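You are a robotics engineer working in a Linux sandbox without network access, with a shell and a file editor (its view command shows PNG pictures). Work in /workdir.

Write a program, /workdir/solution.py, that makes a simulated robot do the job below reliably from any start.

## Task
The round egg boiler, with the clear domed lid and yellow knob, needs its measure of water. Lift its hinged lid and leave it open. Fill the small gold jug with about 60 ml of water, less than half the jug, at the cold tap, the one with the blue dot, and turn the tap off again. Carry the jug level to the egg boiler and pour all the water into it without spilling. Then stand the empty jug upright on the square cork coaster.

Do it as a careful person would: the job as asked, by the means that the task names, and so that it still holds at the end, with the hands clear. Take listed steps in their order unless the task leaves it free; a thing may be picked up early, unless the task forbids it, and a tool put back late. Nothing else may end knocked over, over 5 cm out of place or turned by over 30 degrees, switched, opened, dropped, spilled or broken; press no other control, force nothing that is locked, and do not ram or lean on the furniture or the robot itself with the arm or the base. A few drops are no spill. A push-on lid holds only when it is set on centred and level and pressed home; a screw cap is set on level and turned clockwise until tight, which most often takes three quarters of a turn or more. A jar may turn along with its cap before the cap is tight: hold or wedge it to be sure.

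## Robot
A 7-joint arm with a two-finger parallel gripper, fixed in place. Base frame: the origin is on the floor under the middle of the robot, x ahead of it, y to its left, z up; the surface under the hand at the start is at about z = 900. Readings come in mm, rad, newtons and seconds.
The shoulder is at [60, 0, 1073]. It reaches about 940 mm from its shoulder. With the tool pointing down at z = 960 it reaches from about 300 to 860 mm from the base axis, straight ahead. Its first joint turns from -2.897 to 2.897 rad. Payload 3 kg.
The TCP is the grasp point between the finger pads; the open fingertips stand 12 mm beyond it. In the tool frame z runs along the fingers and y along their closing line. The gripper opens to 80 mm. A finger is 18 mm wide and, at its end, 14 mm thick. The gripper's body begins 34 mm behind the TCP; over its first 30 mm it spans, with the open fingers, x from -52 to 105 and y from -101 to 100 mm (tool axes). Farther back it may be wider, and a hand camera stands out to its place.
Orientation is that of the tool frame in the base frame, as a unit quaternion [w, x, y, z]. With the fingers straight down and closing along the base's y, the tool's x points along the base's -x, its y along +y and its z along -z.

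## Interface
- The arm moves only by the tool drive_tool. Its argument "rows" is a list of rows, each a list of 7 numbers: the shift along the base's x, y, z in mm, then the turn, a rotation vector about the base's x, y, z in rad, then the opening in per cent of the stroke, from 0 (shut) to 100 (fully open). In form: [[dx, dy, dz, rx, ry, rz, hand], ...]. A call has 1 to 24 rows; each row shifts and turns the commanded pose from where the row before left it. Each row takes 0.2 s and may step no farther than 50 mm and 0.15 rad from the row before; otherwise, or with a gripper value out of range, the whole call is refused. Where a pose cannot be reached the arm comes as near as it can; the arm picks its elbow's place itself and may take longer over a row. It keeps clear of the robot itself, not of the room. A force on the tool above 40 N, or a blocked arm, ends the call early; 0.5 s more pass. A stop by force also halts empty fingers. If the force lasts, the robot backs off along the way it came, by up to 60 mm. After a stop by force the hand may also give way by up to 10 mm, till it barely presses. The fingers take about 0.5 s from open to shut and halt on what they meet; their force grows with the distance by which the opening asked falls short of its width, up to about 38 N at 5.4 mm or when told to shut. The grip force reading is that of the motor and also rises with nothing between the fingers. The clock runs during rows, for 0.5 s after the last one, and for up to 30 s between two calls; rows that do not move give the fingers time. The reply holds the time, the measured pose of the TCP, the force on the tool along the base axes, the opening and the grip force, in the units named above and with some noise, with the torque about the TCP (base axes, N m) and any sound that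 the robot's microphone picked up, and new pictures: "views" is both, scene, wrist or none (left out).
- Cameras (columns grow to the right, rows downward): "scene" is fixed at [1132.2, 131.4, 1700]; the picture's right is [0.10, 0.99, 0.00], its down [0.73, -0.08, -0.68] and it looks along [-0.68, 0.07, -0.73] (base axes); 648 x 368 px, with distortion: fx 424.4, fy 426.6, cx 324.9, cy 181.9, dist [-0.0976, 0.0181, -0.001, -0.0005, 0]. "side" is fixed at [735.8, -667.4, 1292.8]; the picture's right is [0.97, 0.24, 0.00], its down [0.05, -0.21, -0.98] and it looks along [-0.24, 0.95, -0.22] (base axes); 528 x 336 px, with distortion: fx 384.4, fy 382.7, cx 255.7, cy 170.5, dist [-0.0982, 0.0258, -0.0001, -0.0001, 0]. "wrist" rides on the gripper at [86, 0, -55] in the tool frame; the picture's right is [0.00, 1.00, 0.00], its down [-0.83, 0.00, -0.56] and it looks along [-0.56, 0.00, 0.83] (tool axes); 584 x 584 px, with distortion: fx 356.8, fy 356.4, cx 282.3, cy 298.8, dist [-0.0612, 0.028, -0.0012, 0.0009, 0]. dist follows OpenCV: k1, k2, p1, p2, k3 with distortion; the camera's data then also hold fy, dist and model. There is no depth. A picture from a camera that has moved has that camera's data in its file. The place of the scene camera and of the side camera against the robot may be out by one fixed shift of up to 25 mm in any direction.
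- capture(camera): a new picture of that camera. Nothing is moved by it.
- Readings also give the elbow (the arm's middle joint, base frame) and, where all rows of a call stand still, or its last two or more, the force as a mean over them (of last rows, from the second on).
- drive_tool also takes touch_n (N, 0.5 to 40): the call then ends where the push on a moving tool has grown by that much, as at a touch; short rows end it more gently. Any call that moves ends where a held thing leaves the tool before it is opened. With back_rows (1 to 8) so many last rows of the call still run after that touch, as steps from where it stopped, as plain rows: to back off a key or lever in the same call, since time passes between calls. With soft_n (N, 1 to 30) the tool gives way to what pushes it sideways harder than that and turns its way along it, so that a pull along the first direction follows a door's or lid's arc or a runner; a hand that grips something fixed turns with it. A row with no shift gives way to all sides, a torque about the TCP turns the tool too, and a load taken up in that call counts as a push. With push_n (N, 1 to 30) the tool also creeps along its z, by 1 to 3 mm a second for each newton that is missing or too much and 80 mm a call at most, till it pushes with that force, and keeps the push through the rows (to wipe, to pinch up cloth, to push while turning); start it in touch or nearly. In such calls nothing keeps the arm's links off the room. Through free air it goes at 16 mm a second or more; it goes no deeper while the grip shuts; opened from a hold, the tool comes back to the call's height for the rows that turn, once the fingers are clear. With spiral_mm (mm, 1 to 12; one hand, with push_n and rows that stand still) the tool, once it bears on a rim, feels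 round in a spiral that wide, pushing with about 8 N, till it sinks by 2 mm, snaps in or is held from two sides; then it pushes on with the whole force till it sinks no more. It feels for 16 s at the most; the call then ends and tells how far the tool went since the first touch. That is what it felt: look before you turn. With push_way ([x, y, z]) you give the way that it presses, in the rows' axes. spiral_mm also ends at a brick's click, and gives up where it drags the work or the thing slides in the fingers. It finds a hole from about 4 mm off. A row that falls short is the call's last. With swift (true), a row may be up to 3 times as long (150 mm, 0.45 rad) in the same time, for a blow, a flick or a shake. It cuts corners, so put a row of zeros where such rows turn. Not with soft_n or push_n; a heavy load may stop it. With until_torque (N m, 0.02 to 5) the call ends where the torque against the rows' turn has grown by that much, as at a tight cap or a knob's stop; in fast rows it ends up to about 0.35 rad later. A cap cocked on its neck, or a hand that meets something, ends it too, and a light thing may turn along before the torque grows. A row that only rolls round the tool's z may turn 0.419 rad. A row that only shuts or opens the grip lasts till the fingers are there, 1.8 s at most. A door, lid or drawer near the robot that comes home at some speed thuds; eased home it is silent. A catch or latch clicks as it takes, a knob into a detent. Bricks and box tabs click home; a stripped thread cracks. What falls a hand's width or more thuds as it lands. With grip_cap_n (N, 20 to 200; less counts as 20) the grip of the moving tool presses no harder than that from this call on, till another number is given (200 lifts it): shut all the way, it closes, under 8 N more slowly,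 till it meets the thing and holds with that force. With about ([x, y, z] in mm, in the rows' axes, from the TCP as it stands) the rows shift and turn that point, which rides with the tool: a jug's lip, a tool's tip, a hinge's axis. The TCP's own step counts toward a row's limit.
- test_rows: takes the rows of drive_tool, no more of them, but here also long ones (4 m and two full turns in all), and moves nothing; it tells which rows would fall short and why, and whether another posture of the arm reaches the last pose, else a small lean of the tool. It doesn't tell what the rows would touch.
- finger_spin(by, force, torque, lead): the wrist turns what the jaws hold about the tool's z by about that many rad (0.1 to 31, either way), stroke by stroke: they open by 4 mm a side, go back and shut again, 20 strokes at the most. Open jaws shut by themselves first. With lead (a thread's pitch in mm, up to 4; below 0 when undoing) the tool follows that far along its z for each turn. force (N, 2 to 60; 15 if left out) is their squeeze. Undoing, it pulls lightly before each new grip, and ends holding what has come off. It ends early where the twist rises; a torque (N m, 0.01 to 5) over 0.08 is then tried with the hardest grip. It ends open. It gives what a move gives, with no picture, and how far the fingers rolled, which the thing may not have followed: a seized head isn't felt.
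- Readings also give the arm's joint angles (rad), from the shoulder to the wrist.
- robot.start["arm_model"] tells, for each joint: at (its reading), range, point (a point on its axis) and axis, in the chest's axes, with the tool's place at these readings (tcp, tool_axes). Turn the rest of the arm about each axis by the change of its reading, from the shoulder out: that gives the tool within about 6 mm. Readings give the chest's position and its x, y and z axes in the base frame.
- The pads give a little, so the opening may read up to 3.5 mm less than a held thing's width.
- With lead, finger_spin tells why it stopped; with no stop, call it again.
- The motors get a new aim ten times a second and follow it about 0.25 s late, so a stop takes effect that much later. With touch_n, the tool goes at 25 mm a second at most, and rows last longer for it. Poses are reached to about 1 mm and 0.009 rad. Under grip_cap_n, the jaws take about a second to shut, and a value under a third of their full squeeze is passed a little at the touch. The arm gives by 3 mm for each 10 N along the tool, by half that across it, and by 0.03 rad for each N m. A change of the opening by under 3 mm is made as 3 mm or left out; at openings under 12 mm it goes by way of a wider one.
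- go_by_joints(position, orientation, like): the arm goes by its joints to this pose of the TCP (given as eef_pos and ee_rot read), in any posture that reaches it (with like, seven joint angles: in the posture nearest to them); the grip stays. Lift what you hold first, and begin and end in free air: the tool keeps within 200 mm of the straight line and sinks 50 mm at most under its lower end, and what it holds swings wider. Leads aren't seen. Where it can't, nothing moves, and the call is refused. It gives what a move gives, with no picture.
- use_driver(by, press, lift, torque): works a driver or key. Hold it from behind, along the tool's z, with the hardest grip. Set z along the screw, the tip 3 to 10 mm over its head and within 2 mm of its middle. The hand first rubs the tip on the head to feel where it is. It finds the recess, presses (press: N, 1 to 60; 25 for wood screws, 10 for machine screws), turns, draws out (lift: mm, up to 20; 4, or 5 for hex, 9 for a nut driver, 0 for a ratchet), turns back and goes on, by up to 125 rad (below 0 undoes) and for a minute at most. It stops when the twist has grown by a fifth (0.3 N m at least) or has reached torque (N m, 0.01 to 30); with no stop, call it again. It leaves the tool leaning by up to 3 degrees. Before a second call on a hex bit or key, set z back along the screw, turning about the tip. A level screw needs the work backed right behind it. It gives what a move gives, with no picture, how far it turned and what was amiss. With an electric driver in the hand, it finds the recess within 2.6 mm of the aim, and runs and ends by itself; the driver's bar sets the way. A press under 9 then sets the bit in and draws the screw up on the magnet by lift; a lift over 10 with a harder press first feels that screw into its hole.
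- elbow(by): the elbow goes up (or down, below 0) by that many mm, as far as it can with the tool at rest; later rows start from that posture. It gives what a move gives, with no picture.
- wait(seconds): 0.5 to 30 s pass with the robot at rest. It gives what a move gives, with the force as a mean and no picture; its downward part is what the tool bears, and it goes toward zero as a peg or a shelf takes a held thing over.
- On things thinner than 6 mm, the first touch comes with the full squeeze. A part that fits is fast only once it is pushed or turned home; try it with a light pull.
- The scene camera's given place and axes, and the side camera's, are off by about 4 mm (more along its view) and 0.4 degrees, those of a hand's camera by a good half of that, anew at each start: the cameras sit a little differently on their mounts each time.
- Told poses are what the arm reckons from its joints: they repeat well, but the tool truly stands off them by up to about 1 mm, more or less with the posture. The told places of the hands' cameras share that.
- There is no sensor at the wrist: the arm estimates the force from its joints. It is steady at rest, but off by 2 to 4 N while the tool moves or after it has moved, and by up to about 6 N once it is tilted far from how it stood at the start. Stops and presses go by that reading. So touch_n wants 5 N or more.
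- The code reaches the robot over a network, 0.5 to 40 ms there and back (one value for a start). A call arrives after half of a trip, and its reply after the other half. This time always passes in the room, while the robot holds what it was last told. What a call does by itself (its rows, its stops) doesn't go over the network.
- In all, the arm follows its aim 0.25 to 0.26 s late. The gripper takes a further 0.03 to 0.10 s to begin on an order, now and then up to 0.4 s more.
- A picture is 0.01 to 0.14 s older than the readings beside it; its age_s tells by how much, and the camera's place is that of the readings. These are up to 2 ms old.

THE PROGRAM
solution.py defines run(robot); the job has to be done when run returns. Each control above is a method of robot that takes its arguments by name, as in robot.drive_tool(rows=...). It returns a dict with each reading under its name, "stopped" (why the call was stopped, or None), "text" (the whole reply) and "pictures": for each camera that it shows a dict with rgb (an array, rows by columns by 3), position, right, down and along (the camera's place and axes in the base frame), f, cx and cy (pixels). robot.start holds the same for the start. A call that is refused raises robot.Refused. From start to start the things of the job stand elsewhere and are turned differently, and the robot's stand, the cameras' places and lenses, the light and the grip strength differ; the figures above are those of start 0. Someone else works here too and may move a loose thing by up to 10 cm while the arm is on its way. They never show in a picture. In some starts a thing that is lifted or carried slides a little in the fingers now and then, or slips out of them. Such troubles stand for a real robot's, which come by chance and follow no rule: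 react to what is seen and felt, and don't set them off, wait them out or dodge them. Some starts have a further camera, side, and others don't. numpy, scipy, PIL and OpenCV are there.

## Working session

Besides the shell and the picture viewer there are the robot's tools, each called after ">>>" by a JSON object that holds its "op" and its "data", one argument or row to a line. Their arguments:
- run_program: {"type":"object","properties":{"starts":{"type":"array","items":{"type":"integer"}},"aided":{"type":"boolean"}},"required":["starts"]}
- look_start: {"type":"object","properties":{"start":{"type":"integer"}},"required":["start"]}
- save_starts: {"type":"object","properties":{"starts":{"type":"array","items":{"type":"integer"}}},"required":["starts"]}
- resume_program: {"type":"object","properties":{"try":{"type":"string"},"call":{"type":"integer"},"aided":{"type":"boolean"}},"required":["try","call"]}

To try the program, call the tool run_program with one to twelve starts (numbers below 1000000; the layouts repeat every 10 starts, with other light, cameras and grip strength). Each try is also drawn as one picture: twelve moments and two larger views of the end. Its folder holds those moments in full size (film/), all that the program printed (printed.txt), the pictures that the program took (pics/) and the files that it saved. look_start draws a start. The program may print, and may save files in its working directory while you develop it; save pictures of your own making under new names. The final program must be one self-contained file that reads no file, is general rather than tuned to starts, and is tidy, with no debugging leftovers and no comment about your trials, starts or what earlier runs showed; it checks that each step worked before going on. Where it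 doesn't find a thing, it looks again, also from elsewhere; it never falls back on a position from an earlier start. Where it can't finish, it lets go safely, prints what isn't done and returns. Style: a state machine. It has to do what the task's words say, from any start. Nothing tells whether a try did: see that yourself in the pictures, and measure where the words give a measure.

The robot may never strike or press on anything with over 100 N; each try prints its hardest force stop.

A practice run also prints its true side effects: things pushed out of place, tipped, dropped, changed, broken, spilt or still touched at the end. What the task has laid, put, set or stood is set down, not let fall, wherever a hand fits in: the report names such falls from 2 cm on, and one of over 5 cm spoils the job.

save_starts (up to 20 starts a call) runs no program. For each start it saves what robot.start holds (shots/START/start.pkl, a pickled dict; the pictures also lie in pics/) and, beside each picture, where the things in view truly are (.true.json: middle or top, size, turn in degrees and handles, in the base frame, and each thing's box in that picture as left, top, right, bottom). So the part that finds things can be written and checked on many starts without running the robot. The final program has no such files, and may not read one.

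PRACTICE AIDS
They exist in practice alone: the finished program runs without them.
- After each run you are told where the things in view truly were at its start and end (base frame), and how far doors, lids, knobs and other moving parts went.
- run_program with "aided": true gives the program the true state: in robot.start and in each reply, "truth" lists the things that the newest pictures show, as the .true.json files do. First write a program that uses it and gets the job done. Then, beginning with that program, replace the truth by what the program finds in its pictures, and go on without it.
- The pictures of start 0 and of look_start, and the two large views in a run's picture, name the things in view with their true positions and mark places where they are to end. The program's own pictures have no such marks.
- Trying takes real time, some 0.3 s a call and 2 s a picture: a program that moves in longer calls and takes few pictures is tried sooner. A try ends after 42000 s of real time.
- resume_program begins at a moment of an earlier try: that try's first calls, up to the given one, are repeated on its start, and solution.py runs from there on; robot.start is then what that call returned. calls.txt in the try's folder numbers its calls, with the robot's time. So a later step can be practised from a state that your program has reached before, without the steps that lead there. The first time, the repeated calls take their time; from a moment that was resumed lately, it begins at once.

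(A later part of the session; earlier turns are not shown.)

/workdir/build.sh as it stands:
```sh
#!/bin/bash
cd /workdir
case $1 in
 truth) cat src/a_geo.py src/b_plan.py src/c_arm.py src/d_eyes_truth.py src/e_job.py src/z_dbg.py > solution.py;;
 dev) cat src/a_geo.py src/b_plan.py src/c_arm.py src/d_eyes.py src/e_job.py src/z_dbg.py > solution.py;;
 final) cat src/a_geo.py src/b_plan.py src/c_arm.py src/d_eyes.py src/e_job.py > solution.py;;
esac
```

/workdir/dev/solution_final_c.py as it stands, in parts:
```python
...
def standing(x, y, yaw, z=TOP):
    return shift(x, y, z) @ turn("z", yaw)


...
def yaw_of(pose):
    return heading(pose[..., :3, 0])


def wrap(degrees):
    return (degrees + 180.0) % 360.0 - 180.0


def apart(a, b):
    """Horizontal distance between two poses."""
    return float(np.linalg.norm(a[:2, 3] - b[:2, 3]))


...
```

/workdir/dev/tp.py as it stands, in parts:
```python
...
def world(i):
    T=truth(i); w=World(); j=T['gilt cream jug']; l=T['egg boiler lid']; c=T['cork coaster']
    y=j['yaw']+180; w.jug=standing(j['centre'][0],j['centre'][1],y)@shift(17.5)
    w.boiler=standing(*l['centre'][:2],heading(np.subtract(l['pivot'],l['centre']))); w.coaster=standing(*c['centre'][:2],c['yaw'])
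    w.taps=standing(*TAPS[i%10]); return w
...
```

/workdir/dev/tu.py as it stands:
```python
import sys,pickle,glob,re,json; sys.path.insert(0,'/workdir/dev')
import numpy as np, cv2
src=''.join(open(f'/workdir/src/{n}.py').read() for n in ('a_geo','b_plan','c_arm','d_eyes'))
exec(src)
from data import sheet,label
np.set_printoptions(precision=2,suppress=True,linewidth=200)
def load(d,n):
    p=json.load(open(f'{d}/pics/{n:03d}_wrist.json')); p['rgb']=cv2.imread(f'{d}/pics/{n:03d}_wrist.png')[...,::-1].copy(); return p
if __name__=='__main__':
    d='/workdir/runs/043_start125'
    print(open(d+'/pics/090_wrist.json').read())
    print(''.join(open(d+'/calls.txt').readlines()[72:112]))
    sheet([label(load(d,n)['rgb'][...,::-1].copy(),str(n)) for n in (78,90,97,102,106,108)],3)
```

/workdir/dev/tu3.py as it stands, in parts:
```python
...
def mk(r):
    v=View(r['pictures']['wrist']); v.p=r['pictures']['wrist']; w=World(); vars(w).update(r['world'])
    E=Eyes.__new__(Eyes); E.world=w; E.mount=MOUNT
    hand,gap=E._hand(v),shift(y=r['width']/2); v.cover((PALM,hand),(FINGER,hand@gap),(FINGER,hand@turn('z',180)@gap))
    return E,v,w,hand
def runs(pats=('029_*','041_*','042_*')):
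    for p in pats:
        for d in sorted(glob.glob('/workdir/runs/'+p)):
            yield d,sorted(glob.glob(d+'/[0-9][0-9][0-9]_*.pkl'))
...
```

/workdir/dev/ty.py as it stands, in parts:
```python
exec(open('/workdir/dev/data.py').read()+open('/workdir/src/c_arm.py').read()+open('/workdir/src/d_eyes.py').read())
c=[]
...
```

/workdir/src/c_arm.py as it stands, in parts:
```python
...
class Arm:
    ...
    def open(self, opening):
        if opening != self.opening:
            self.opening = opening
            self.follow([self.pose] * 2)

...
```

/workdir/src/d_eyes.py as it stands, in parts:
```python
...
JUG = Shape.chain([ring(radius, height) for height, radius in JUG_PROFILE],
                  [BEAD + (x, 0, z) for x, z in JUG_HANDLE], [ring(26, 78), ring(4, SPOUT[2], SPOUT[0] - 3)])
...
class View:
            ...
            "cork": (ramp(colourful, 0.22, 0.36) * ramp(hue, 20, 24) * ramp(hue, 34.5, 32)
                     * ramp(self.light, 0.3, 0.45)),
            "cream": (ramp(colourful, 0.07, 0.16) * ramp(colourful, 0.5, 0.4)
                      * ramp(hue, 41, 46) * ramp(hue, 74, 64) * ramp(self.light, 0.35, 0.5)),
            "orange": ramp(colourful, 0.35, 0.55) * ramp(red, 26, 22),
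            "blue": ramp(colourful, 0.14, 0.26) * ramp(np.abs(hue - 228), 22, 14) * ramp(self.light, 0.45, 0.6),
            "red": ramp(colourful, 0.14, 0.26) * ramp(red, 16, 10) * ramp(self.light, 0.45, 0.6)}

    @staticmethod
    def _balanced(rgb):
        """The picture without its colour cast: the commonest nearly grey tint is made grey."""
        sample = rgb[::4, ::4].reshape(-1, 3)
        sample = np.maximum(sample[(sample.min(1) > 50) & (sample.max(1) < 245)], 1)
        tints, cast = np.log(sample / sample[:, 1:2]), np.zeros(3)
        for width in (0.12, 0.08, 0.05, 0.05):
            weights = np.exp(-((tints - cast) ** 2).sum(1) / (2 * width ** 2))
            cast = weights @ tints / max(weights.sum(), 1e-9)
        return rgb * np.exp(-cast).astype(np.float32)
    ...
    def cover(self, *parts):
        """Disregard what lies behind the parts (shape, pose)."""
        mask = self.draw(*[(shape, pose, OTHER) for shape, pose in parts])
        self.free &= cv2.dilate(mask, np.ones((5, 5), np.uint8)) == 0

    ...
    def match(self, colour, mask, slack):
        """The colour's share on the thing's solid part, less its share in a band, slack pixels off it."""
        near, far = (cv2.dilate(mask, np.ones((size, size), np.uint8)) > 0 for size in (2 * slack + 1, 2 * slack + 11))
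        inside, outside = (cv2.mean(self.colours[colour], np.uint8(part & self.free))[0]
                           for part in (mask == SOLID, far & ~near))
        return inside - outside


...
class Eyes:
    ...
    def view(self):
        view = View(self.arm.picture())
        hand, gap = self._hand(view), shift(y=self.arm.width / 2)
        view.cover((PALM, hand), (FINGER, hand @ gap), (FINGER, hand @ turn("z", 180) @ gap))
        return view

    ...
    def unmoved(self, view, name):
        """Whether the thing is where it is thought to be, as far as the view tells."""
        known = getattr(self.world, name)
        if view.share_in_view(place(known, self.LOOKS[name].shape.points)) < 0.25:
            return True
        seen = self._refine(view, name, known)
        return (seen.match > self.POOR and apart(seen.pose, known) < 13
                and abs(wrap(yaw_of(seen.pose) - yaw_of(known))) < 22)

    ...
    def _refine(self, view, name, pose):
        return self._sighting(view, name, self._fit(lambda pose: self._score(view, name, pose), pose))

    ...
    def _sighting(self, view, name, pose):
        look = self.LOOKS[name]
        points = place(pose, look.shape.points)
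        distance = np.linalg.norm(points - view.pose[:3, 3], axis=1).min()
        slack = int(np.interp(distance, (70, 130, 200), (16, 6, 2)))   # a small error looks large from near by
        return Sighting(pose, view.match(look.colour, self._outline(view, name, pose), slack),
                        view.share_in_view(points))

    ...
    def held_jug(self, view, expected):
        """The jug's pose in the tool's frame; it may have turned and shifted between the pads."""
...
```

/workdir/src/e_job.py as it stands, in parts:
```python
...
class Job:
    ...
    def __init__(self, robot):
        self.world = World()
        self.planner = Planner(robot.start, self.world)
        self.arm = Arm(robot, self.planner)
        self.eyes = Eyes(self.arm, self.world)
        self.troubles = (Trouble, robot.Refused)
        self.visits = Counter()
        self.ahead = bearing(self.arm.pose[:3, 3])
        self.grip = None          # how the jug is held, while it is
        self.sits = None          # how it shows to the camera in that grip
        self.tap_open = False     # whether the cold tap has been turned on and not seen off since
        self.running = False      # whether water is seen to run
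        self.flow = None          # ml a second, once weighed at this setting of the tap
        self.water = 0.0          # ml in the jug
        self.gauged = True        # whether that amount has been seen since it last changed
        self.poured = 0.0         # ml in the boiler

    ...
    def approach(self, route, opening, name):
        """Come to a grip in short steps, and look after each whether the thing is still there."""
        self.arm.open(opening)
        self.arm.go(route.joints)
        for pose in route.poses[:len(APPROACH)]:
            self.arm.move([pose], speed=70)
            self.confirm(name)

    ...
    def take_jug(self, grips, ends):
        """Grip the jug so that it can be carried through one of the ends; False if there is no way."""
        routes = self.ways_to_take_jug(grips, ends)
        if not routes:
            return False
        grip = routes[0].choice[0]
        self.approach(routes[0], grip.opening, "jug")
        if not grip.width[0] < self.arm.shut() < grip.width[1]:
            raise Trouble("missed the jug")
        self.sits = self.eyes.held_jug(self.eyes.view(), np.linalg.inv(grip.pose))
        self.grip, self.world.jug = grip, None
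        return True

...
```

View /workdir/dev/m.png

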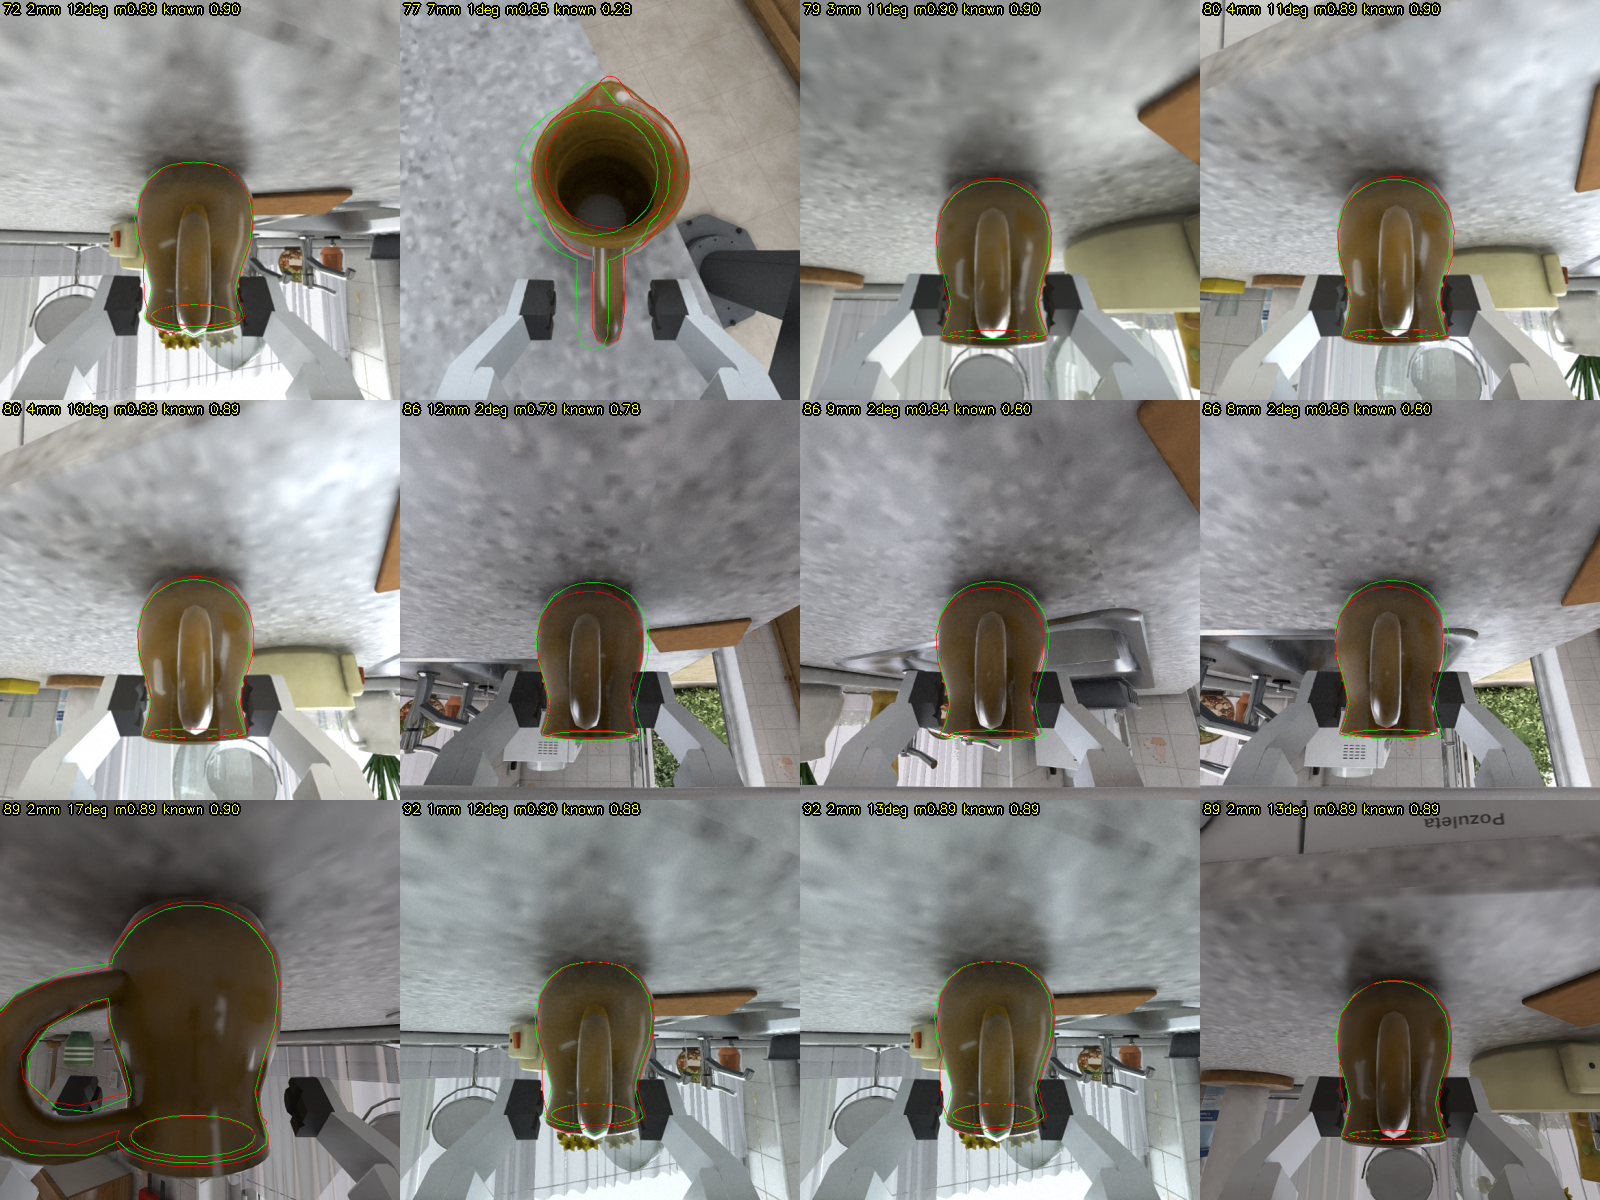

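```bash
cd /workdir; python3 - <<'E'
p='src/d_eyes.py'; s=open(p).read()
old=s[s.index('        known = getattr(self.world, name)\n        if view.share_in_view'):s.index('    @staticmethod\n    def _taps')]
s=s.replace(old,'''        known = self._sighting(view, name, getattr(self.world, name))
        if known.share < 0.25:
            return True
        seen = self._refine(view, name, known.pose)
        if apart(seen.pose, known.pose) < 13 and abs(wrap(yaw_of(seen.pose) - yaw_of(known.pose))) < 22:
            return seen.match > self.POOR
        return known.match > max(self.GOOD, seen.match - 0.06)    # the view cannot tell the two apart

''')
s=s.replace('''        near, far = (cv2.dilate(mask, np.ones((size, size), np.uint8)) > 0 for size in (2 * slack + 1, 2 * slack + 11))
''','''        near, far = (cv2.dilate(mask, np.ones((2 * reach + 1,) * 2, np.uint8)) > 0 for reach in (slack, slack + 5))
''')
s=s.replace('''(16, 6, 2)))   # a small error looks large from near by''','''(16, 6, 2)))      # errors look large from near by''')
open(p,'w').write(s)
p='src/e_job.py'; s=open(p).read()
s=s.replace('''        self.sits = None          # how it shows to the camera in that grip
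''','''        self.sits = None          # how it shows to the camera in that grip
        self.tried = []           # the grips tried since the jug was last taken
''')
s=s.replace('''        grip = routes[0].choice[0]
        self.approach(routes[0], grip.opening, "jug")
''','''        route = min(routes, key=lambda way: way.cost + sum(way.choice[0] is grip for grip in self.tried) ** 2 / 5)
        grip = route.choice[0]
        self.tried.append(grip)
        self.approach(route, grip.opening, "jug")
''')
s=s.replace('''        self.grip, self.world.jug = grip, None
        return True''','''        self.grip, self.world.jug, self.tried = grip, None, []
        return True''')
open(p,'w').write(s)
E
cd dev; cat > tu6.py <<'E'
from tu3 import *
rng=np.random.default_rng(1)
from collections import Counter
C=Counter();H=[]
for d,fs in runs():
    for i,f in enumerate(fs):
        r=None
        if f.endswith('confirm.pkl'):
            r=pickle.load(open(f,'rb')); E,v,w,hand=mk(r)
            if r['grip'] is not None:
                v.cover((JUG,hand@r['sits']))
                name=min(('boiler','coaster'),key=lambda n:apart(getattr(w,n),hand@r['sits']))
            else: name='boiler' if w.lid<32 else 'jug'
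            ok=E.unmoved(v,name); C[name,bool(ok)]+=1
            if not ok: print('moved',f[14:],name)
            true=getattr(w,name)
            if E._sighting(v,name,true).share>=.25 and ok:
                a=rng.uniform(0,6.28); m=rng.uniform(25,80); k=standing(true[0,3]+m*np.cos(a),true[1,3]+m*np.sin(a),yaw_of(true)+rng.uniform(-40,40)); setattr(w,name,k)
                if E._sighting(v,name,k).share>=.25:
                    ok=E.unmoved(v,name); C['neg',name,bool(ok)]+=1
                    if ok: print('accepted',name,round(m),round(E._sighting(v,name,k).match,2),round(E._refine(v,name,k).match,2))
        if f.endswith(('take_jug.pkl','move_jug.pkl')):
            r=pickle.load(open(f,'rb')); E,v,w,hand=mk(r)
            if f.endswith('move_jug.pkl') and r['sits'] is not None:
                try: p=E.held_jug(v,r['sits']); H.append(E._sighting(v,'jug',hand@p).match)
                except Trouble: print('not held',f[14:])
print(C); print('held',np.percentile(H,[0,1,5,50]),len(H))
E
time python3 tu6.py
```

```text
moved 029_start62/013_confirm.pkl jug
moved 029_start70/014_confirm.pkl jug
moved 029_start79/013_confirm.pkl jug
accepted boiler 77 0.47 0.42
moved 042_start89/014_confirm.pkl jug
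moved 042_start90/012_confirm.pkl jug
moved 042_start97/013_confirm.pkl jug
Counter({('jug', True): 313, ('neg', 'jug', False): 312, ('boiler', True): 139, ('neg', 'boiler', False): 138, ('coaster', True): 26, ('neg', 'coaster', False): 26, ('jug', False): 6, ('neg', 'boiler', True): 1})
held [0.51 0.71 0.83 0.91] 383
real	2m36.950s
user	2m33.664s
sys	0m2.082s
```

```bash
cd /workdir; ./build.sh final; cp solution.py dev/solution_final_d.py; wc -l solution.py; awk 'length>120' solution.py | wc -l; python3 -m pyflakes solution.py 2>&1 | head; diff dev/solution_final_c.py solution.py
```

```text
1429 solution.py
0
python3.13: No module named pyflakes
771,773c771,773
<     def match(self, colour, mask):
<         """The colour's share on the thing's solid part, less its share in a band round the thing."""
<         near, far = (cv2.dilate(mask, np.ones((size, size), np.uint8)) > 0 for size in (5, 15))
---
>     def match(self, colour, mask, slack):
>         """The colour's share on the thing's solid part, less its share in a band, slack pixels off it."""
>         near, far = (cv2.dilate(mask, np.ones((2 * reach + 1,) * 2, np.uint8)) > 0 for reach in (slack, slack + 5))
858,859c858,859
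<         known = getattr(self.world, name)
<         if view.share_in_view(place(known, self.LOOKS[name].shape.points)) < 0.25:
---
>         known = self._sighting(view, name, getattr(self.world, name))
>         if known.share < 0.25:
861,863c861,864
<         seen = self._refine(view, name, known)
<         return (seen.match > self.POOR and apart(seen.pose, known) < 13
<                 and abs(wrap(yaw_of(seen.pose) - yaw_of(known))) < 22)
---
>         seen = self._refine(view, name, known.pose)
>         if apart(seen.pose, known.pose) < 13 and abs(wrap(yaw_of(seen.pose) - yaw_of(known.pose))) < 22:
>             return seen.match > self.POOR
>         return known.match > max(self.GOOD, seen.match - 0.06)    # the view cannot tell the two apart
902,903c903,907
<         return Sighting(pose, view.match(look.colour, self._outline(view, name, pose)),
<                         view.share_in_view(place(pose, look.shape.points)))
---
>         points = place(pose, look.shape.points)
>         distance = np.linalg.norm(points - view.pose[:3, 3], axis=1).min()
>         slack = int(np.interp(distance, (70, 130, 200), (16, 6, 2)))      # errors look large from near by
>         return Sighting(pose, view.match(look.colour, self._outline(view, name, pose), slack),
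>                         view.share_in_view(points))
996a1001
>         self.tried = []           # the grips tried since the jug was last taken
1304,1305c1309,1312
<         grip = routes[0].choice[0]
<         self.approach(routes[0], grip.opening, "jug")
---
>         route = min(routes, key=lambda way: way.cost + sum(way.choice[0] is grip for grip in self.tried) ** 2 / 5)
>         grip = route.choice[0]
>         self.tried.append(grip)
>         self.approach(route, grip.opening, "jug")
1309c1316
<         self.grip, self.world.jug = grip, None
---
>         self.grip, self.world.jug, self.tried = grip, None, []
```

>>> {"op": "run_program", "data": {
  "starts": [125,130,131,132,133,134,135,136,137,138,139],
  "aided": false
}}

```text
start 125: the program ran to its end; ended at 245 s after 171 calls; force stops 0; side effects: none; picture: runs/044_start125/film.png
truly, at the start (base frame, mm): egg boiler lid middle [540.0, 585.0, 1014.0], turned to -0.0 degrees (shut 0.0, open 95.0); gilt cream jug middle [567.0, 387.0, 943.0], turned -32.0 degrees; egg boiler middle [544.0, 584.0, 935.0], turned 77.0 degrees; cork coaster middle [233.0, 386.0, 902.0], turned -90.0 degrees
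truly, at the end (base frame, mm): egg boiler lid middle [400.0, 616.0, 1057.0], turned to 95.0 degrees (shut 0.0, open 95.0); gilt cream jug middle [250.0, 389.0, 948.0], turned 6.0 degrees; egg boiler middle [540.0, 584.0, 935.0], turned 77.0 degrees; cork coaster middle [233.0, 386.0, 902.0], turned -90.0 degrees; egg boiler cord middle [396.0, 666.0, 922.0]; egg boiler switch middle [629.0, 552.0, 932.0], turned to 0.0 degrees (shut 0.0, open 18.0); egg boiler plug middle [368.0, 760.0, 920.0], turned 88.0 degrees
truly, parts that move: egg boiler lid turns from 0 (shut) to 95 (open) degrees: -0 at the start, -0 to 95 on the way, 95 at the end; cold tap turns from 0 (shut) to 90 (open) degrees: 0 at the start, 0 to 8 on the way, -0 at the end; hot tap turns from 0 (shut) to 90 (open) degrees: 0 at the start, 0 to 0 on the way, 0 at the end; third net curtain turns from -4 (shut) to 80 (open) degrees: -0 at the start, -0 to -0 on the way, -0 at the end; egg boiler switch turns from 0 (shut) to 18 (open) degrees: 0 at the start, 0 to 0 on the way, 0 at the end; round mirror turns from -25 (shut) to 15 (open) degrees: -0 at the start, -0 to -0 on the way, -0 at the end; washer programme dial turns from 0 (shut) to 225 (open) degrees: -0 at the start, -0 to -0 on the way, -0 at the end; soap drawer slides from 0 (shut) to 180 (open) mm: 0 at the start, 0 to 0 on the way, 0 at the end
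Done: about 63 ml poured.

start 130: the program ran to its end; ended at 286 s after 211 calls; force stops 0; side effects: none; picture: runs/044_start130/film.png
truly, at the start (base frame, mm): egg boiler lid middle [733.0, 177.0, 1014.0], turned to -0.0 degrees (shut 0.0, open 95.0); gilt cream jug middle [763.0, -60.0, 943.0], turned -62.0 degrees; egg boiler middle [729.0, 179.0, 935.0], turned -119.0 degrees; cork coaster middle [478.0, 52.0, 902.0], turned 56.0 degrees
truly, at the end (base frame, mm): egg boiler lid middle [845.0, 110.0, 1063.0], turned to 87.5 degrees (shut 0.0, open 95.0); gilt cream jug middle [473.0, 70.0, 948.0], turned 97.0 degrees; egg boiler middle [732.0, 179.0, 935.0], turned -121.0 degrees; cork coaster middle [478.0, 52.0, 902.0], turned 56.0 degrees; egg boiler switch middle [658.0, 238.0, 932.0], turned to 0.0 degrees (shut 0.0, open 18.0); egg boiler plug middle [862.0, 284.0, 922.0], turned 45.0 degrees; egg boiler cord middle [920.0, 163.0, 916.0]; cold tap middle [640.0, 499.0, 1035.0], turned to -0.0 degrees (shut 0.0, open 90.0)
truly, parts that move: egg boiler lid turns from 0 (shut) to 95 (open) degrees: -0 at the start, -0 to 87.5 on the way, 87.5 at the end; egg boiler switch turns from 0 (shut) to 18 (open) degrees: 0 at the start, 0 to 0 on the way, 0 at the end; hot tap turns from 0 (shut) to 90 (open) degrees: 0 at the start, 0 to 0 on the way, 0 at the end; cold tap turns from 0 (shut) to 90 (open) degrees: 0 at the start, 0 to 7.6 on the way, -0 at the end; third net curtain turns from -4 (shut) to 80 (open) degrees: -0 at the start, -0 to -0 on the way, -0 at the end; soap drawer slides from 0 (shut) to 180 (open) mm: 0 at the start, 0 to 0 on the way, 0 at the end; round mirror turns from -25 (shut)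 to 15 (open) degrees: -0 at the start, -0 to -0 on the way, -0 at the end; washer programme dial turns from 0 (shut) to 225 (open) degrees: -0 at the start, -0 to -0 on the way, -0 at the end
shift_jug: the jug has been moved
Done: about 68 ml poured.

start 131: the program ran to its end; ended at 265 s after 181 calls; force stops 0; side effects: none; picture: runs/044_start131/film.png
truly, at the start (base frame, mm): egg boiler lid middle [365.0, 616.0, 1014.0], turned to -0.0 degrees (shut 0.0, open 95.0); gilt cream jug middle [468.0, 422.0, 943.0], turned -60.0 degrees; egg boiler middle [366.0, 612.0, 935.0], turned 12.0 degrees; cork coaster middle [316.0, 428.0, 902.0], turned -166.0 degrees
truly, at the end (base frame, mm): egg boiler lid middle [341.0, 747.0, 1062.0], turned to 89.2 degrees (shut 0.0, open 95.0); gilt cream jug middle [324.0, 412.0, 948.0], turned -61.0 degrees; egg boiler middle [365.0, 614.0, 935.0], turned 10.0 degrees; cork coaster middle [316.0, 428.0, 902.0], turned -166.0 degrees; egg boiler switch middle [371.0, 520.0, 932.0], turned to 0.0 degrees (shut 0.0, open 18.0); egg boiler cord middle [410.0, 770.0, 934.0]; cold tap middle [100.0, 805.0, 1035.0], turned to -0.0 degrees (shut 0.0, open 90.0); egg boiler plug middle [416.0, 810.0, 921.0], turned 86.0 degrees
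truly, parts that move: egg boiler lid turns from 0 (shut) to 95 (open) degrees: -0 at the start, -0 to 89.2 on the way, 89.2 at the end; egg boiler switch turns from 0 (shut) to 18 (open) degrees: 0 at the start, 0 to 0 on the way, 0 at the end; cold tap turns from 0 (shut) to 90 (open) degrees: 0 at the start, 0 to 8.2 on the way, -0 at the end; hot tap turns from 0 (shut) to 90 (open) degrees: 0 at the start, 0 to 0 on the way, 0 at the end; third net curtain turns from -4 (shut) to 80 (open) degrees: -0 at the start, -0 to -0 on the way, -0 at the end; soap drawer slides from 0 (shut) to 180 (open) mm: 0 at the start, 0 to 0 on the way, 0 at the end; round mirror turns from -25 (shut) to 15 (open) degrees: -0 at the start, -0 to -0 on the way, -0 at the end; washer programme dial turns from 0 (shut) to 225 (open) degrees: -0 at the start, -0 to -0 on the way, -0 at the end
Done: about 63 ml poured.

start 132: the program ran to its end; ended at 257 s after 181 calls; force stops 0; side effects: none; picture: runs/044_start132/film.png
truly, at the start (base frame, mm): egg boiler lid middle [351.0, 646.0, 1014.0], turned to -0.0 degrees (shut 0.0, open 95.0); gilt cream jug middle [453.0, 387.0, 943.0], turned -25.0 degrees; egg boiler middle [355.0, 644.0, 935.0], turned 74.0 degrees; cork coaster middle [292.0, 449.0, 904.0], turned 35.0 degrees
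truly, at the end (base frame, mm): egg boiler lid middle [218.0, 688.0, 1059.0], turned to 92.6 degrees (shut 0.0, open 95.0); gilt cream jug middle [302.0, 434.0, 949.0], turned -57.0 degrees; egg boiler middle [352.0, 646.0, 935.0], turned 73.0 degrees; cork coaster middle [292.0, 449.0, 904.0], turned 35.0 degrees; egg boiler switch middle [438.0, 607.0, 932.0], turned to 0.0 degrees (shut 0.0, open 18.0); cold tap middle [100.0, 805.0, 1035.0], turned to -0.0 degrees (shut 0.0, open 90.0); egg boiler cord middle [347.0, 773.0, 946.0]; egg boiler plug middle [410.0, 810.0, 922.0], turned 90.0 degrees
truly, parts that move: egg boiler lid turns from 0 (shut) to 95 (open) degrees: -0 at the start, -0 to 92.6 on the way, 92.6 at the end; cold tap turns from 0 (shut) to 90 (open) degrees: 0 at the start, 0 to 7.4 on the way, -0 at the end; hot tap turns from 0 (shut) to 90 (open) degrees: 0 at the start, 0 to 0 on the way, 0 at the end; third net curtain turns from -4 (shut) to 80 (open) degrees: -0 at the start, -0 to -0 on the way, -0 at the end; egg boiler switch turns from 0 (shut) to 18 (open) degrees: 0 at the start, 0 to 0 on the way, 0 at the end; round mirror turns from -25 (shut) to 15 (open) degrees: -0 at the start, -0 to -0 on the way, -0 at the end; soap drawer slides from 0 (shut) to 180 (open) mm: 0 at the start, 0 to 0 on the way, 0 at the end; washer programme dial turns from 0 (shut) to 225 (open) degrees: -0 at the start, -0 to -0 on the way, -0 at the end
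Done: about 66 ml poured.

start 133: the program ran to its end; ended at 295 s after 197 calls; force stops 0; side effects: none; picture: runs/044_start133/film.png
truly, at the start (base frame, mm): egg boiler lid middle [565.0, -583.0, 1014.0], turned to -0.0 degrees (shut 0.0, open 95.0); gilt cream jug middle [258.0, -698.0, 943.0], turned -168.0 degrees; egg boiler middle [561.0, -582.0, 935.0], turned -96.0 degrees; cork coaster middle [258.0, -527.0, 902.0], turned 163.0 degrees; hot tap middle [711.0, -110.0, 1035.0], turned to 0.0 degrees (shut 0.0, open 90.0)
truly, at the end (base frame, mm): egg boiler lid middle [700.0, -594.0, 1060.0], turned to 92.4 degrees (shut 0.0, open 95.0); gilt cream jug middle [272.0, -508.0, 948.0], turned 51.0 degrees; egg boiler middle [561.0, -580.0, 935.0], turned -96.0 degrees; cork coaster middle [258.0, -527.0, 902.0], turned 163.0 degrees; egg boiler switch middle [469.0, -558.0, 932.0], turned to 0.0 degrees (shut 0.0, open 18.0); cold tap middle [705.0, -300.0, 1035.0], turned to -0.0 degrees (shut 0.0, open 90.0); egg boiler plug middle [710.0, -612.0, 921.0], turned 0.0 degrees; egg boiler cord middle [678.0, -676.0, 923.0]; tied bunch of daffodils middle [918.0, -373.0, 1087.0], turned 0.0 degrees
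truly, parts that move: egg boiler lid turns from 0 (shut) to 95 (open) degrees: -0 at the start, -0 to 92.4 on the way, 92.4 at the end; hot tap turns from 0 (shut) to 90 (open) degrees: 0 at the start, 0 to 0 on the way, 0 at the end; cold tap turns from 0 (shut) to 90 (open) degrees: 0 at the start, 0 to 8.1 on the way, -0 at the end; window microwave power dial turns from 0 (shut) to 180 (open) degrees: 180 at the start, 180 to 180 on the way, 180 at the end; back door handle turns from 0 (shut) to 40 (open) degrees: -0 at the start, -0 to -0 on the way, -0 at the end; back door thumb lock turns from 0 (shut) to 90 (open) degrees: 0 at the start, 0 to 0 on the way, 0 at the end; window microwave timer turns from 0 (shut) to 200 (open) degrees: -0 at the start, -0 to -0 on the way, -0 at the end; third net curtain turns from -4 (shut) to 80 (open) degrees: -0 at the start, -0 to -0 on the way, -0 at the end
survey: cannot find the taps
Done: about 65 ml poured.

start 134: the program ran to its end; ended at 291 s after 210 calls; force stops 0; side effects: none; picture: runs/044_start134/film.png
truly, at the start (base frame, mm): egg boiler lid middle [761.0, 368.0, 1014.0], turned to -0.0 degrees (shut 0.0, open 95.0); gilt cream jug middle [589.0, 132.0, 943.0], turned -31.0 degrees; egg boiler middle [758.0, 370.0, 935.0], turned -115.0 degrees; cork coaster middle [433.0, 248.0, 902.0], turned 39.0 degrees
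truly, at the end (base frame, mm): egg boiler lid middle [881.0, 318.0, 1063.0], turned to 88.4 degrees (shut 0.0, open 95.0); gilt cream jug middle [442.0, 235.0, 948.0], turned -56.0 degrees; egg boiler middle [757.0, 371.0, 935.0], turned -113.0 degrees; cork coaster middle [433.0, 248.0, 902.0], turned 39.0 degrees; egg boiler switch middle [676.0, 419.0, 932.0], turned to 0.0 degrees (shut 0.0, open 18.0); egg boiler cord middle [856.0, 446.0, 915.0]; egg boiler plug middle [721.0, 567.0, 921.0], turned 46.0 degrees; kitchen roll middle [1029.0, 230.0, 1026.0], turned 45.0 degrees
truly, parts that move: egg boiler lid turns from 0 (shut) to 95 (open) degrees: -0 at the start, -0 to 88.4 on the way, 88.4 at the end; cold tap turns from 0 (shut) to 90 (open) degrees: 0 at the start, 0 to 7.7 on the way, -0 at the end; hot tap turns from 0 (shut) to 90 (open) degrees: 0 at the start, 0 to 0 on the way, 0 at the end; egg boiler switch turns from 0 (shut) to 18 (open) degrees: 0 at the start, 0 to 0 on the way, 0 at the end; round mirror turns from -25 (shut) to 15 (open) degrees: -0 at the start, -0 to -0 on the way, -0 at the end; soap drawer slides from 0 (shut) to 180 (open) mm: 0 at the start, 0 to 0 on the way, 0 at the end; third net curtain turns from -4 (shut) to 80 (open) degrees: -0 at the start, -0 to -0 on the way, -0 at the end; washer programme dial turns from 0 (shut) to 225 (open) degrees: -0 at the start, -0 to -0 on the way, -0 at the end
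fill_jug: the jug has been moved
Done: about 60 ml poured.

start 135: the program ran to its end; ended at 249 s after 173 calls; force stops 0; side effects: none; picture: runs/044_start135/film.png
truly, at the start (base frame, mm): egg boiler lid middle [540.0, 585.0, 1014.0], turned to -0.0 degrees (shut 0.0, open 95.0); gilt cream jug middle [567.0, 387.0, 943.0], turned -32.0 degrees; egg boiler middle [544.0, 584.0, 935.0], turned 77.0 degrees; cork coaster middle [233.0, 386.0, 902.0], turned -90.0 degrees
truly, at the end (base frame, mm): egg boiler lid middle [400.0, 619.0, 1057.0], turned to 95.0 degrees (shut 0.0, open 95.0); gilt cream jug middle [252.0, 391.0, 948.0], turned 6.0 degrees; egg boiler middle [541.0, 588.0, 935.0], turned 78.0 degrees; cork coaster middle [233.0, 386.0, 902.0], turned -90.0 degrees; egg boiler cord middle [396.0, 667.0, 922.0]; egg boiler switch middle [629.0, 556.0, 932.0], turned to 0.0 degrees (shut 0.0, open 18.0); egg boiler plug middle [368.0, 760.0, 920.0], turned 88.0 degrees
truly, parts that move: egg boiler lid turns from 0 (shut) to 95 (open) degrees: -0 at the start, -0 to 95 on the way, 95 at the end; cold tap turns from 0 (shut) to 90 (open) degrees: 0 at the start, 0 to 8 on the way, -0 at the end; hot tap turns from 0 (shut) to 90 (open) degrees: 0 at the start, 0 to 0 on the way, 0 at the end; third net curtain turns from -4 (shut) to 80 (open) degrees: -0 at the start, -0 to -0 on the way, -0 at the end; egg boiler switch turns from 0 (shut) to 18 (open) degrees: 0 at the start, 0 to 0 on the way, 0 at the end; round mirror turns from -25 (shut) to 15 (open) degrees: -0 at the start, -0 to -0 on the way, -0 at the end; washer programme dial turns from 0 (shut) to 225 (open) degrees: -0 at the start, -0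 to -0 on the way, -0 at the end; washer power key slides from 0 (shut) to 3 (open) mm: -0 at the start, -0 to -0 on the way, -0 at the end
Done: about 60 ml poured.

start 136: the program ran to its end; ended at 282 s after 191 calls; force stops 0; side effects: none; picture: runs/044_start136/film.png
truly, at the start (base frame, mm): egg boiler lid middle [554.0, 437.0, 1014.0], turned to -0.0 degrees (shut 0.0, open 95.0); gilt cream jug middle [297.0, 351.0, 943.0], turned -46.0 degrees; egg boiler middle [550.0, 437.0, 935.0], turned -88.0 degrees; cork coaster middle [143.0, 354.0, 902.0], turned 155.0 degrees; egg boiler switch middle [456.0, 445.0, 932.0], turned to 0.0 degrees (shut 0.0, open 18.0)
truly, at the end (base frame, mm): egg boiler lid middle [685.0, 439.0, 1063.0], turned to 88.0 degrees (shut 0.0, open 95.0); gilt cream jug middle [157.0, 356.0, 948.0], turned 17.0 degrees; egg boiler middle [552.0, 436.0, 935.0], turned -89.0 degrees; cork coaster middle [143.0, 354.0, 902.0], turned 155.0 degrees; egg boiler switch middle [458.0, 446.0, 932.0], turned to 0.0 degrees (shut 0.0, open 18.0); kitchen roll middle [817.0, 301.0, 1026.0], turned 45.0 degrees; egg boiler cord middle [654.0, 543.0, 916.0]; egg boiler plug middle [509.0, 637.0, 922.0], turned 45.0 degrees; round mirror middle [760.0, 718.0, 1151.0], turned to -0.0 degrees (shut -25.0, open 15.0); kitchen roll holder middle [817.0, 301.0, 1057.0], turned 45.0 degrees
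truly, parts that move: egg boiler lid turns from 0 (shut) to 95 (open) degrees: -0 at the start, -0 to 88 on the way, 88 at the end; egg boiler switch turns from 0 (shut) to 18 (open) degrees: 0 at the start, 0 to 0 on the way, 0 at the end; cold tap turns from 0 (shut) to 90 (open) degrees: 0 at the start, 0 to 8.5 on the way, -0 at the end; hot tap turns from 0 (shut) to 90 (open) degrees: 0 at the start, 0 to 0 on the way, 0 at the end; round mirror turns from -25 (shut) to 15 (open) degrees: -0 at the start, -0 to -0 on the way, -0 at the end; second net curtain turns from -4 (shut) to 80 (open) degrees: -0 at the start, -0 to -0 on the way, -0 at the end; third net curtain turns from -4 (shut) to 80 (open) degrees: -0 at the start, -0 to -0 on the way, -0 at the end; soap drawer slides from 0 (shut) to 180 (open) mm: 0 at the start, 0 to 0 on the way, 0 at the end
survey: cannot find the taps, coaster
Done: about 60 ml poured.

start 137: the program ran to its end; ended at 253 s after 175 calls; force stops 0; side effects: none; picture: runs/044_start137/film.png
truly, at the start (base frame, mm): egg boiler lid middle [640.0, 354.0, 1014.0], turned to -0.0 degrees (shut 0.0, open 95.0); gilt cream jug middle [469.0, 94.0, 943.0], turned 113.0 degrees; egg boiler middle [637.0, 357.0, 935.0], turned -137.0 degrees; cork coaster middle [385.0, 302.0, 902.0], turned 17.0 degrees
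truly, at the end (base frame, mm): egg boiler lid middle [732.0, 258.0, 1062.0], turned to 89.7 degrees (shut 0.0, open 95.0); gilt cream jug middle [395.0, 287.0, 948.0], turned -47.0 degrees; egg boiler middle [639.0, 357.0, 935.0], turned -137.0 degrees; cork coaster middle [385.0, 302.0, 902.0], turned 18.0 degrees; egg boiler switch middle [583.0, 433.0, 932.0], turned to 0.0 degrees (shut 0.0, open 18.0); egg boiler cord middle [791.0, 353.0, 916.0]; egg boiler plug middle [721.0, 496.0, 922.0], turned 45.0 degrees
truly, parts that move: egg boiler lid turns from 0 (shut) to 95 (open) degrees: -0 at the start, -0 to 89.7 on the way, 89.7 at the end; cold tap turns from 0 (shut) to 90 (open) degrees: 0 at the start, 0 to 8.2 on the way, -0 at the end; hot tap turns from 0 (shut) to 90 (open) degrees: 0 at the start, 0 to 0 on the way, 0 at the end; third net curtain turns from -4 (shut) to 80 (open) degrees: -0 at the start, -0 to -0 on the way, -0 at the end; egg boiler switch turns from 0 (shut) to 18 (open) degrees: 0 at the start, 0 to 0 on the way, 0 at the end; round mirror turns from -25 (shut) to 15 (open) degrees: -0 at the start, -0 to -0 on the way, -0 at the end; soap drawer slides from 0 (shut) to 180 (open) mm: 0 at the start, 0 to 0 on the way, 0 at the end; washer programme dial turns from 0 (shut) to 225 (open) degrees: -0 at the start, -0 to -0 on the way, -0 at the end
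Done: about 60 ml poured.

start 138: the program ran to its end; ended at 253 s after 174 calls; force stops 0; side effects: none; picture: runs/044_start138/film.png
truly, at the start (base frame, mm): egg boiler lid middle [511.0, 602.0, 1014.0], turned to -0.0 degrees (shut 0.0, open 95.0); gilt cream jug middle [684.0, 494.0, 943.0], turned -92.0 degrees; egg boiler middle [510.0, 598.0, 935.0], turned -12.0 degrees; cork coaster middle [464.0, 317.0, 902.0], turned 154.0 degrees; cold tap middle [150.0, 755.0, 1035.0], turned to 0.0 degrees (shut 0.0, open 90.0); hot tap middle [-40.0, 761.0, 1035.0], turned to 0.0 degrees (shut 0.0, open 90.0)
truly, at the end (base frame, mm): egg boiler lid middle [541.0, 731.0, 1062.0], turned to 88.8 degrees (shut 0.0, open 95.0); gilt cream jug middle [477.0, 308.0, 948.0], turned -22.0 degrees; egg boiler middle [512.0, 600.0, 935.0], turned -12.0 degrees; cork coaster middle [464.0, 317.0, 902.0], turned 154.0 degrees; egg boiler switch middle [480.0, 511.0, 932.0], turned to 0.0 degrees (shut 0.0, open 18.0); egg boiler plug middle [462.0, 760.0, 921.0], turned 91.0 degrees; egg boiler cord middle [571.0, 756.0, 949.0]; cold tap middle [150.0, 755.0, 1035.0], turned to -0.0 degrees (shut 0.0, open 90.0)
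truly, parts that move: egg boiler lid turns from 0 (shut) to 95 (open) degrees: -0 at the start, -0 to 88.8 on the way, 88.8 at the end; cold tap turns from 0 (shut) to 90 (open) degrees: 0 at the start, 0 to 8.1 on the way, -0 at the end; hot tap turns from 0 (shut) to 90 (open) degrees: 0 at the start, 0 to 0 on the way, 0 at the end; egg boiler switch turns from 0 (shut) to 18 (open) degrees: 0 at the start, 0 to 0 on the way, 0 at the end; third net curtain turns from -4 (shut) to 80 (open) degrees: -0 at the start, -0 to -0 on the way, -0 at the end; soap drawer slides from 0 (shut) to 180 (open) mm: 0 at the start, 0 to 0 on the way, 0 at the end; round mirror turns from -25 (shut) to 15 (open) degrees: -0 at the start, -0 to -0 on the way, -0 at the end; second net curtain turns from -4 (shut) to 80 (open) degrees: -0 at the start, -0 to -0 on the way, -0 at the end
fill_jug: the jug has been moved
Done: about 56 ml poured.

start 139: the program ran to its end; ended at 265 s after 193 calls; force stops 0; side effects: none; picture: runs/044_start139/film.png
truly, at the start (base frame, mm): egg boiler lid middle [527.0, -568.0, 1014.0], turned to -0.0 degrees (shut 0.0, open 95.0); gilt cream jug middle [371.0, -813.0, 943.0], turned -179.0 degrees; egg boiler middle [523.0, -566.0, 935.0], turned -105.0 degrees; cork coaster middle [333.0, -596.0, 902.0], turned 143.0 degrees; egg boiler switch middle [436.0, -531.0, 932.0], turned to 0.0 degrees (shut 0.0, open 18.0)
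truly, at the end (base frame, mm): egg boiler lid middle [657.0, -604.0, 1061.0], turned to 90.8 degrees (shut 0.0, open 95.0); gilt cream jug middle [314.0, -606.0, 948.0], turned -156.0 degrees; egg boiler middle [524.0, -569.0, 935.0], turned -105.0 degrees; cork coaster middle [333.0, -596.0, 902.0], turned 143.0 degrees; egg boiler switch middle [436.0, -533.0, 932.0], turned to 0.0 degrees (shut 0.0, open 18.0); cold tap middle [755.0, -350.0, 1035.0], turned to -0.0 degrees (shut 0.0, open 90.0); egg boiler cord middle [696.0, -697.0, 909.0]
truly, parts that move: egg boiler lid turns from 0 (shut) to 95 (open) degrees: -0 at the start, -0 to 90.8 on the way, 90.8 at the end; egg boiler switch turns from 0 (shut) to 18 (open) degrees: 0 at the start, 0 to 0 on the way, 0 at the end; hot tap turns from 0 (shut) to 90 (open) degrees: 0 at the start, 0 to 0 on the way, 0 at the end; cold tap turns from 0 (shut) to 90 (open) degrees: 0 at the start, 0 to 7.5 on the way, -0 at the end; third net curtain turns from -4 (shut) to 80 (open) degrees: -0 at the start, -0 to -0 on the way, -0 at the end; soap drawer slides from 0 (shut) to 180 (open) mm: 0 at the start, 0 to 0 on the way, 0 at the end; washer programme dial turns from 0 (shut) to 225 (open) degrees: -0 at the start, -0 to -0 on the way, -0 at the end; washer power key slides from 0 (shut) to 3 (open) mm: -0 at the start, -0 to -0 on the way, -0 at the end
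Done: about 62 ml poured.
```

```bash
cd /workdir; cmp solution.py runs/044_start130/solution.py && echo same; ls runs/044_start130/film; for s in 125 130 131 132 133 134 135 136 137 138 139; do echo $s: $(cat runs/044_start$s/printed.txt | tr '\n' '|'); done; python3 -c "
import cv2,glob
for f in sorted(glob.glob('/workdir/runs/044_start130/film/*'))+['/workdir/runs/044_start130/film.png']: print(f, cv2.imread(f).shape if f.endswith(('png','jpg')) else '')"
```

```text
same
00_0s.png
01_18s.png
02_40s.png
03_69s.png
04_89s.png
05_108s.png
06_122s.png
07_148s.png
08_175s.png
09_208s.png
10_254s.png
11_286s.png
125: Done: about 63 ml poured.|
130: shift_jug: the jug has been moved|Done: about 68 ml poured.|
131: Done: about 63 ml poured.|
132: Done: about 66 ml poured.|
133: survey: cannot find the taps|Done: about 65 ml poured.|
134: fill_jug: the jug has been moved|Done: about 60 ml poured.|
135: Done: about 60 ml poured.|
136: survey: cannot find the taps, coaster|Done: about 60 ml poured.|
137: Done: about 60 ml poured.|
138: fill_jug: the jug has been moved|Done: about 56 ml poured.|
139: Done: about 62 ml poured.|
/workdir/runs/044_start130/film/00_0s.png (400, 640, 3)
/workdir/runs/044_start130/film/01_18s.png (400, 640, 3)
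/workdir/runs/044_start130/film/02_40s.png (400, 640, 3)
/workdir/runs/044_start130/film/03_69s.png (400, 640, 3)
/workdir/runs/044_start130/film/04_89s.png (400, 640, 3)
/workdir/runs/044_start130/film/05_108s.png (400, 640, 3)
/workdir/runs/044_start130/film/06_122s.png (400, 640, 3)
/workdir/runs/044_start130/film/07_148s.png (400, 640, 3)
/workdir/runs/044_start130/film/08_175s.png (400, 640, 3)
/workdir/runs/044_start130/film/09_208s.png (400, 640, 3)
/workdir/runs/044_start130/film/10_254s.png (400, 640, 3)
/workdir/runs/044_start130/film/11_286s.png (400, 640, 3)
/workdir/runs/044_start130/film.png (1000, 1280, 3)
```

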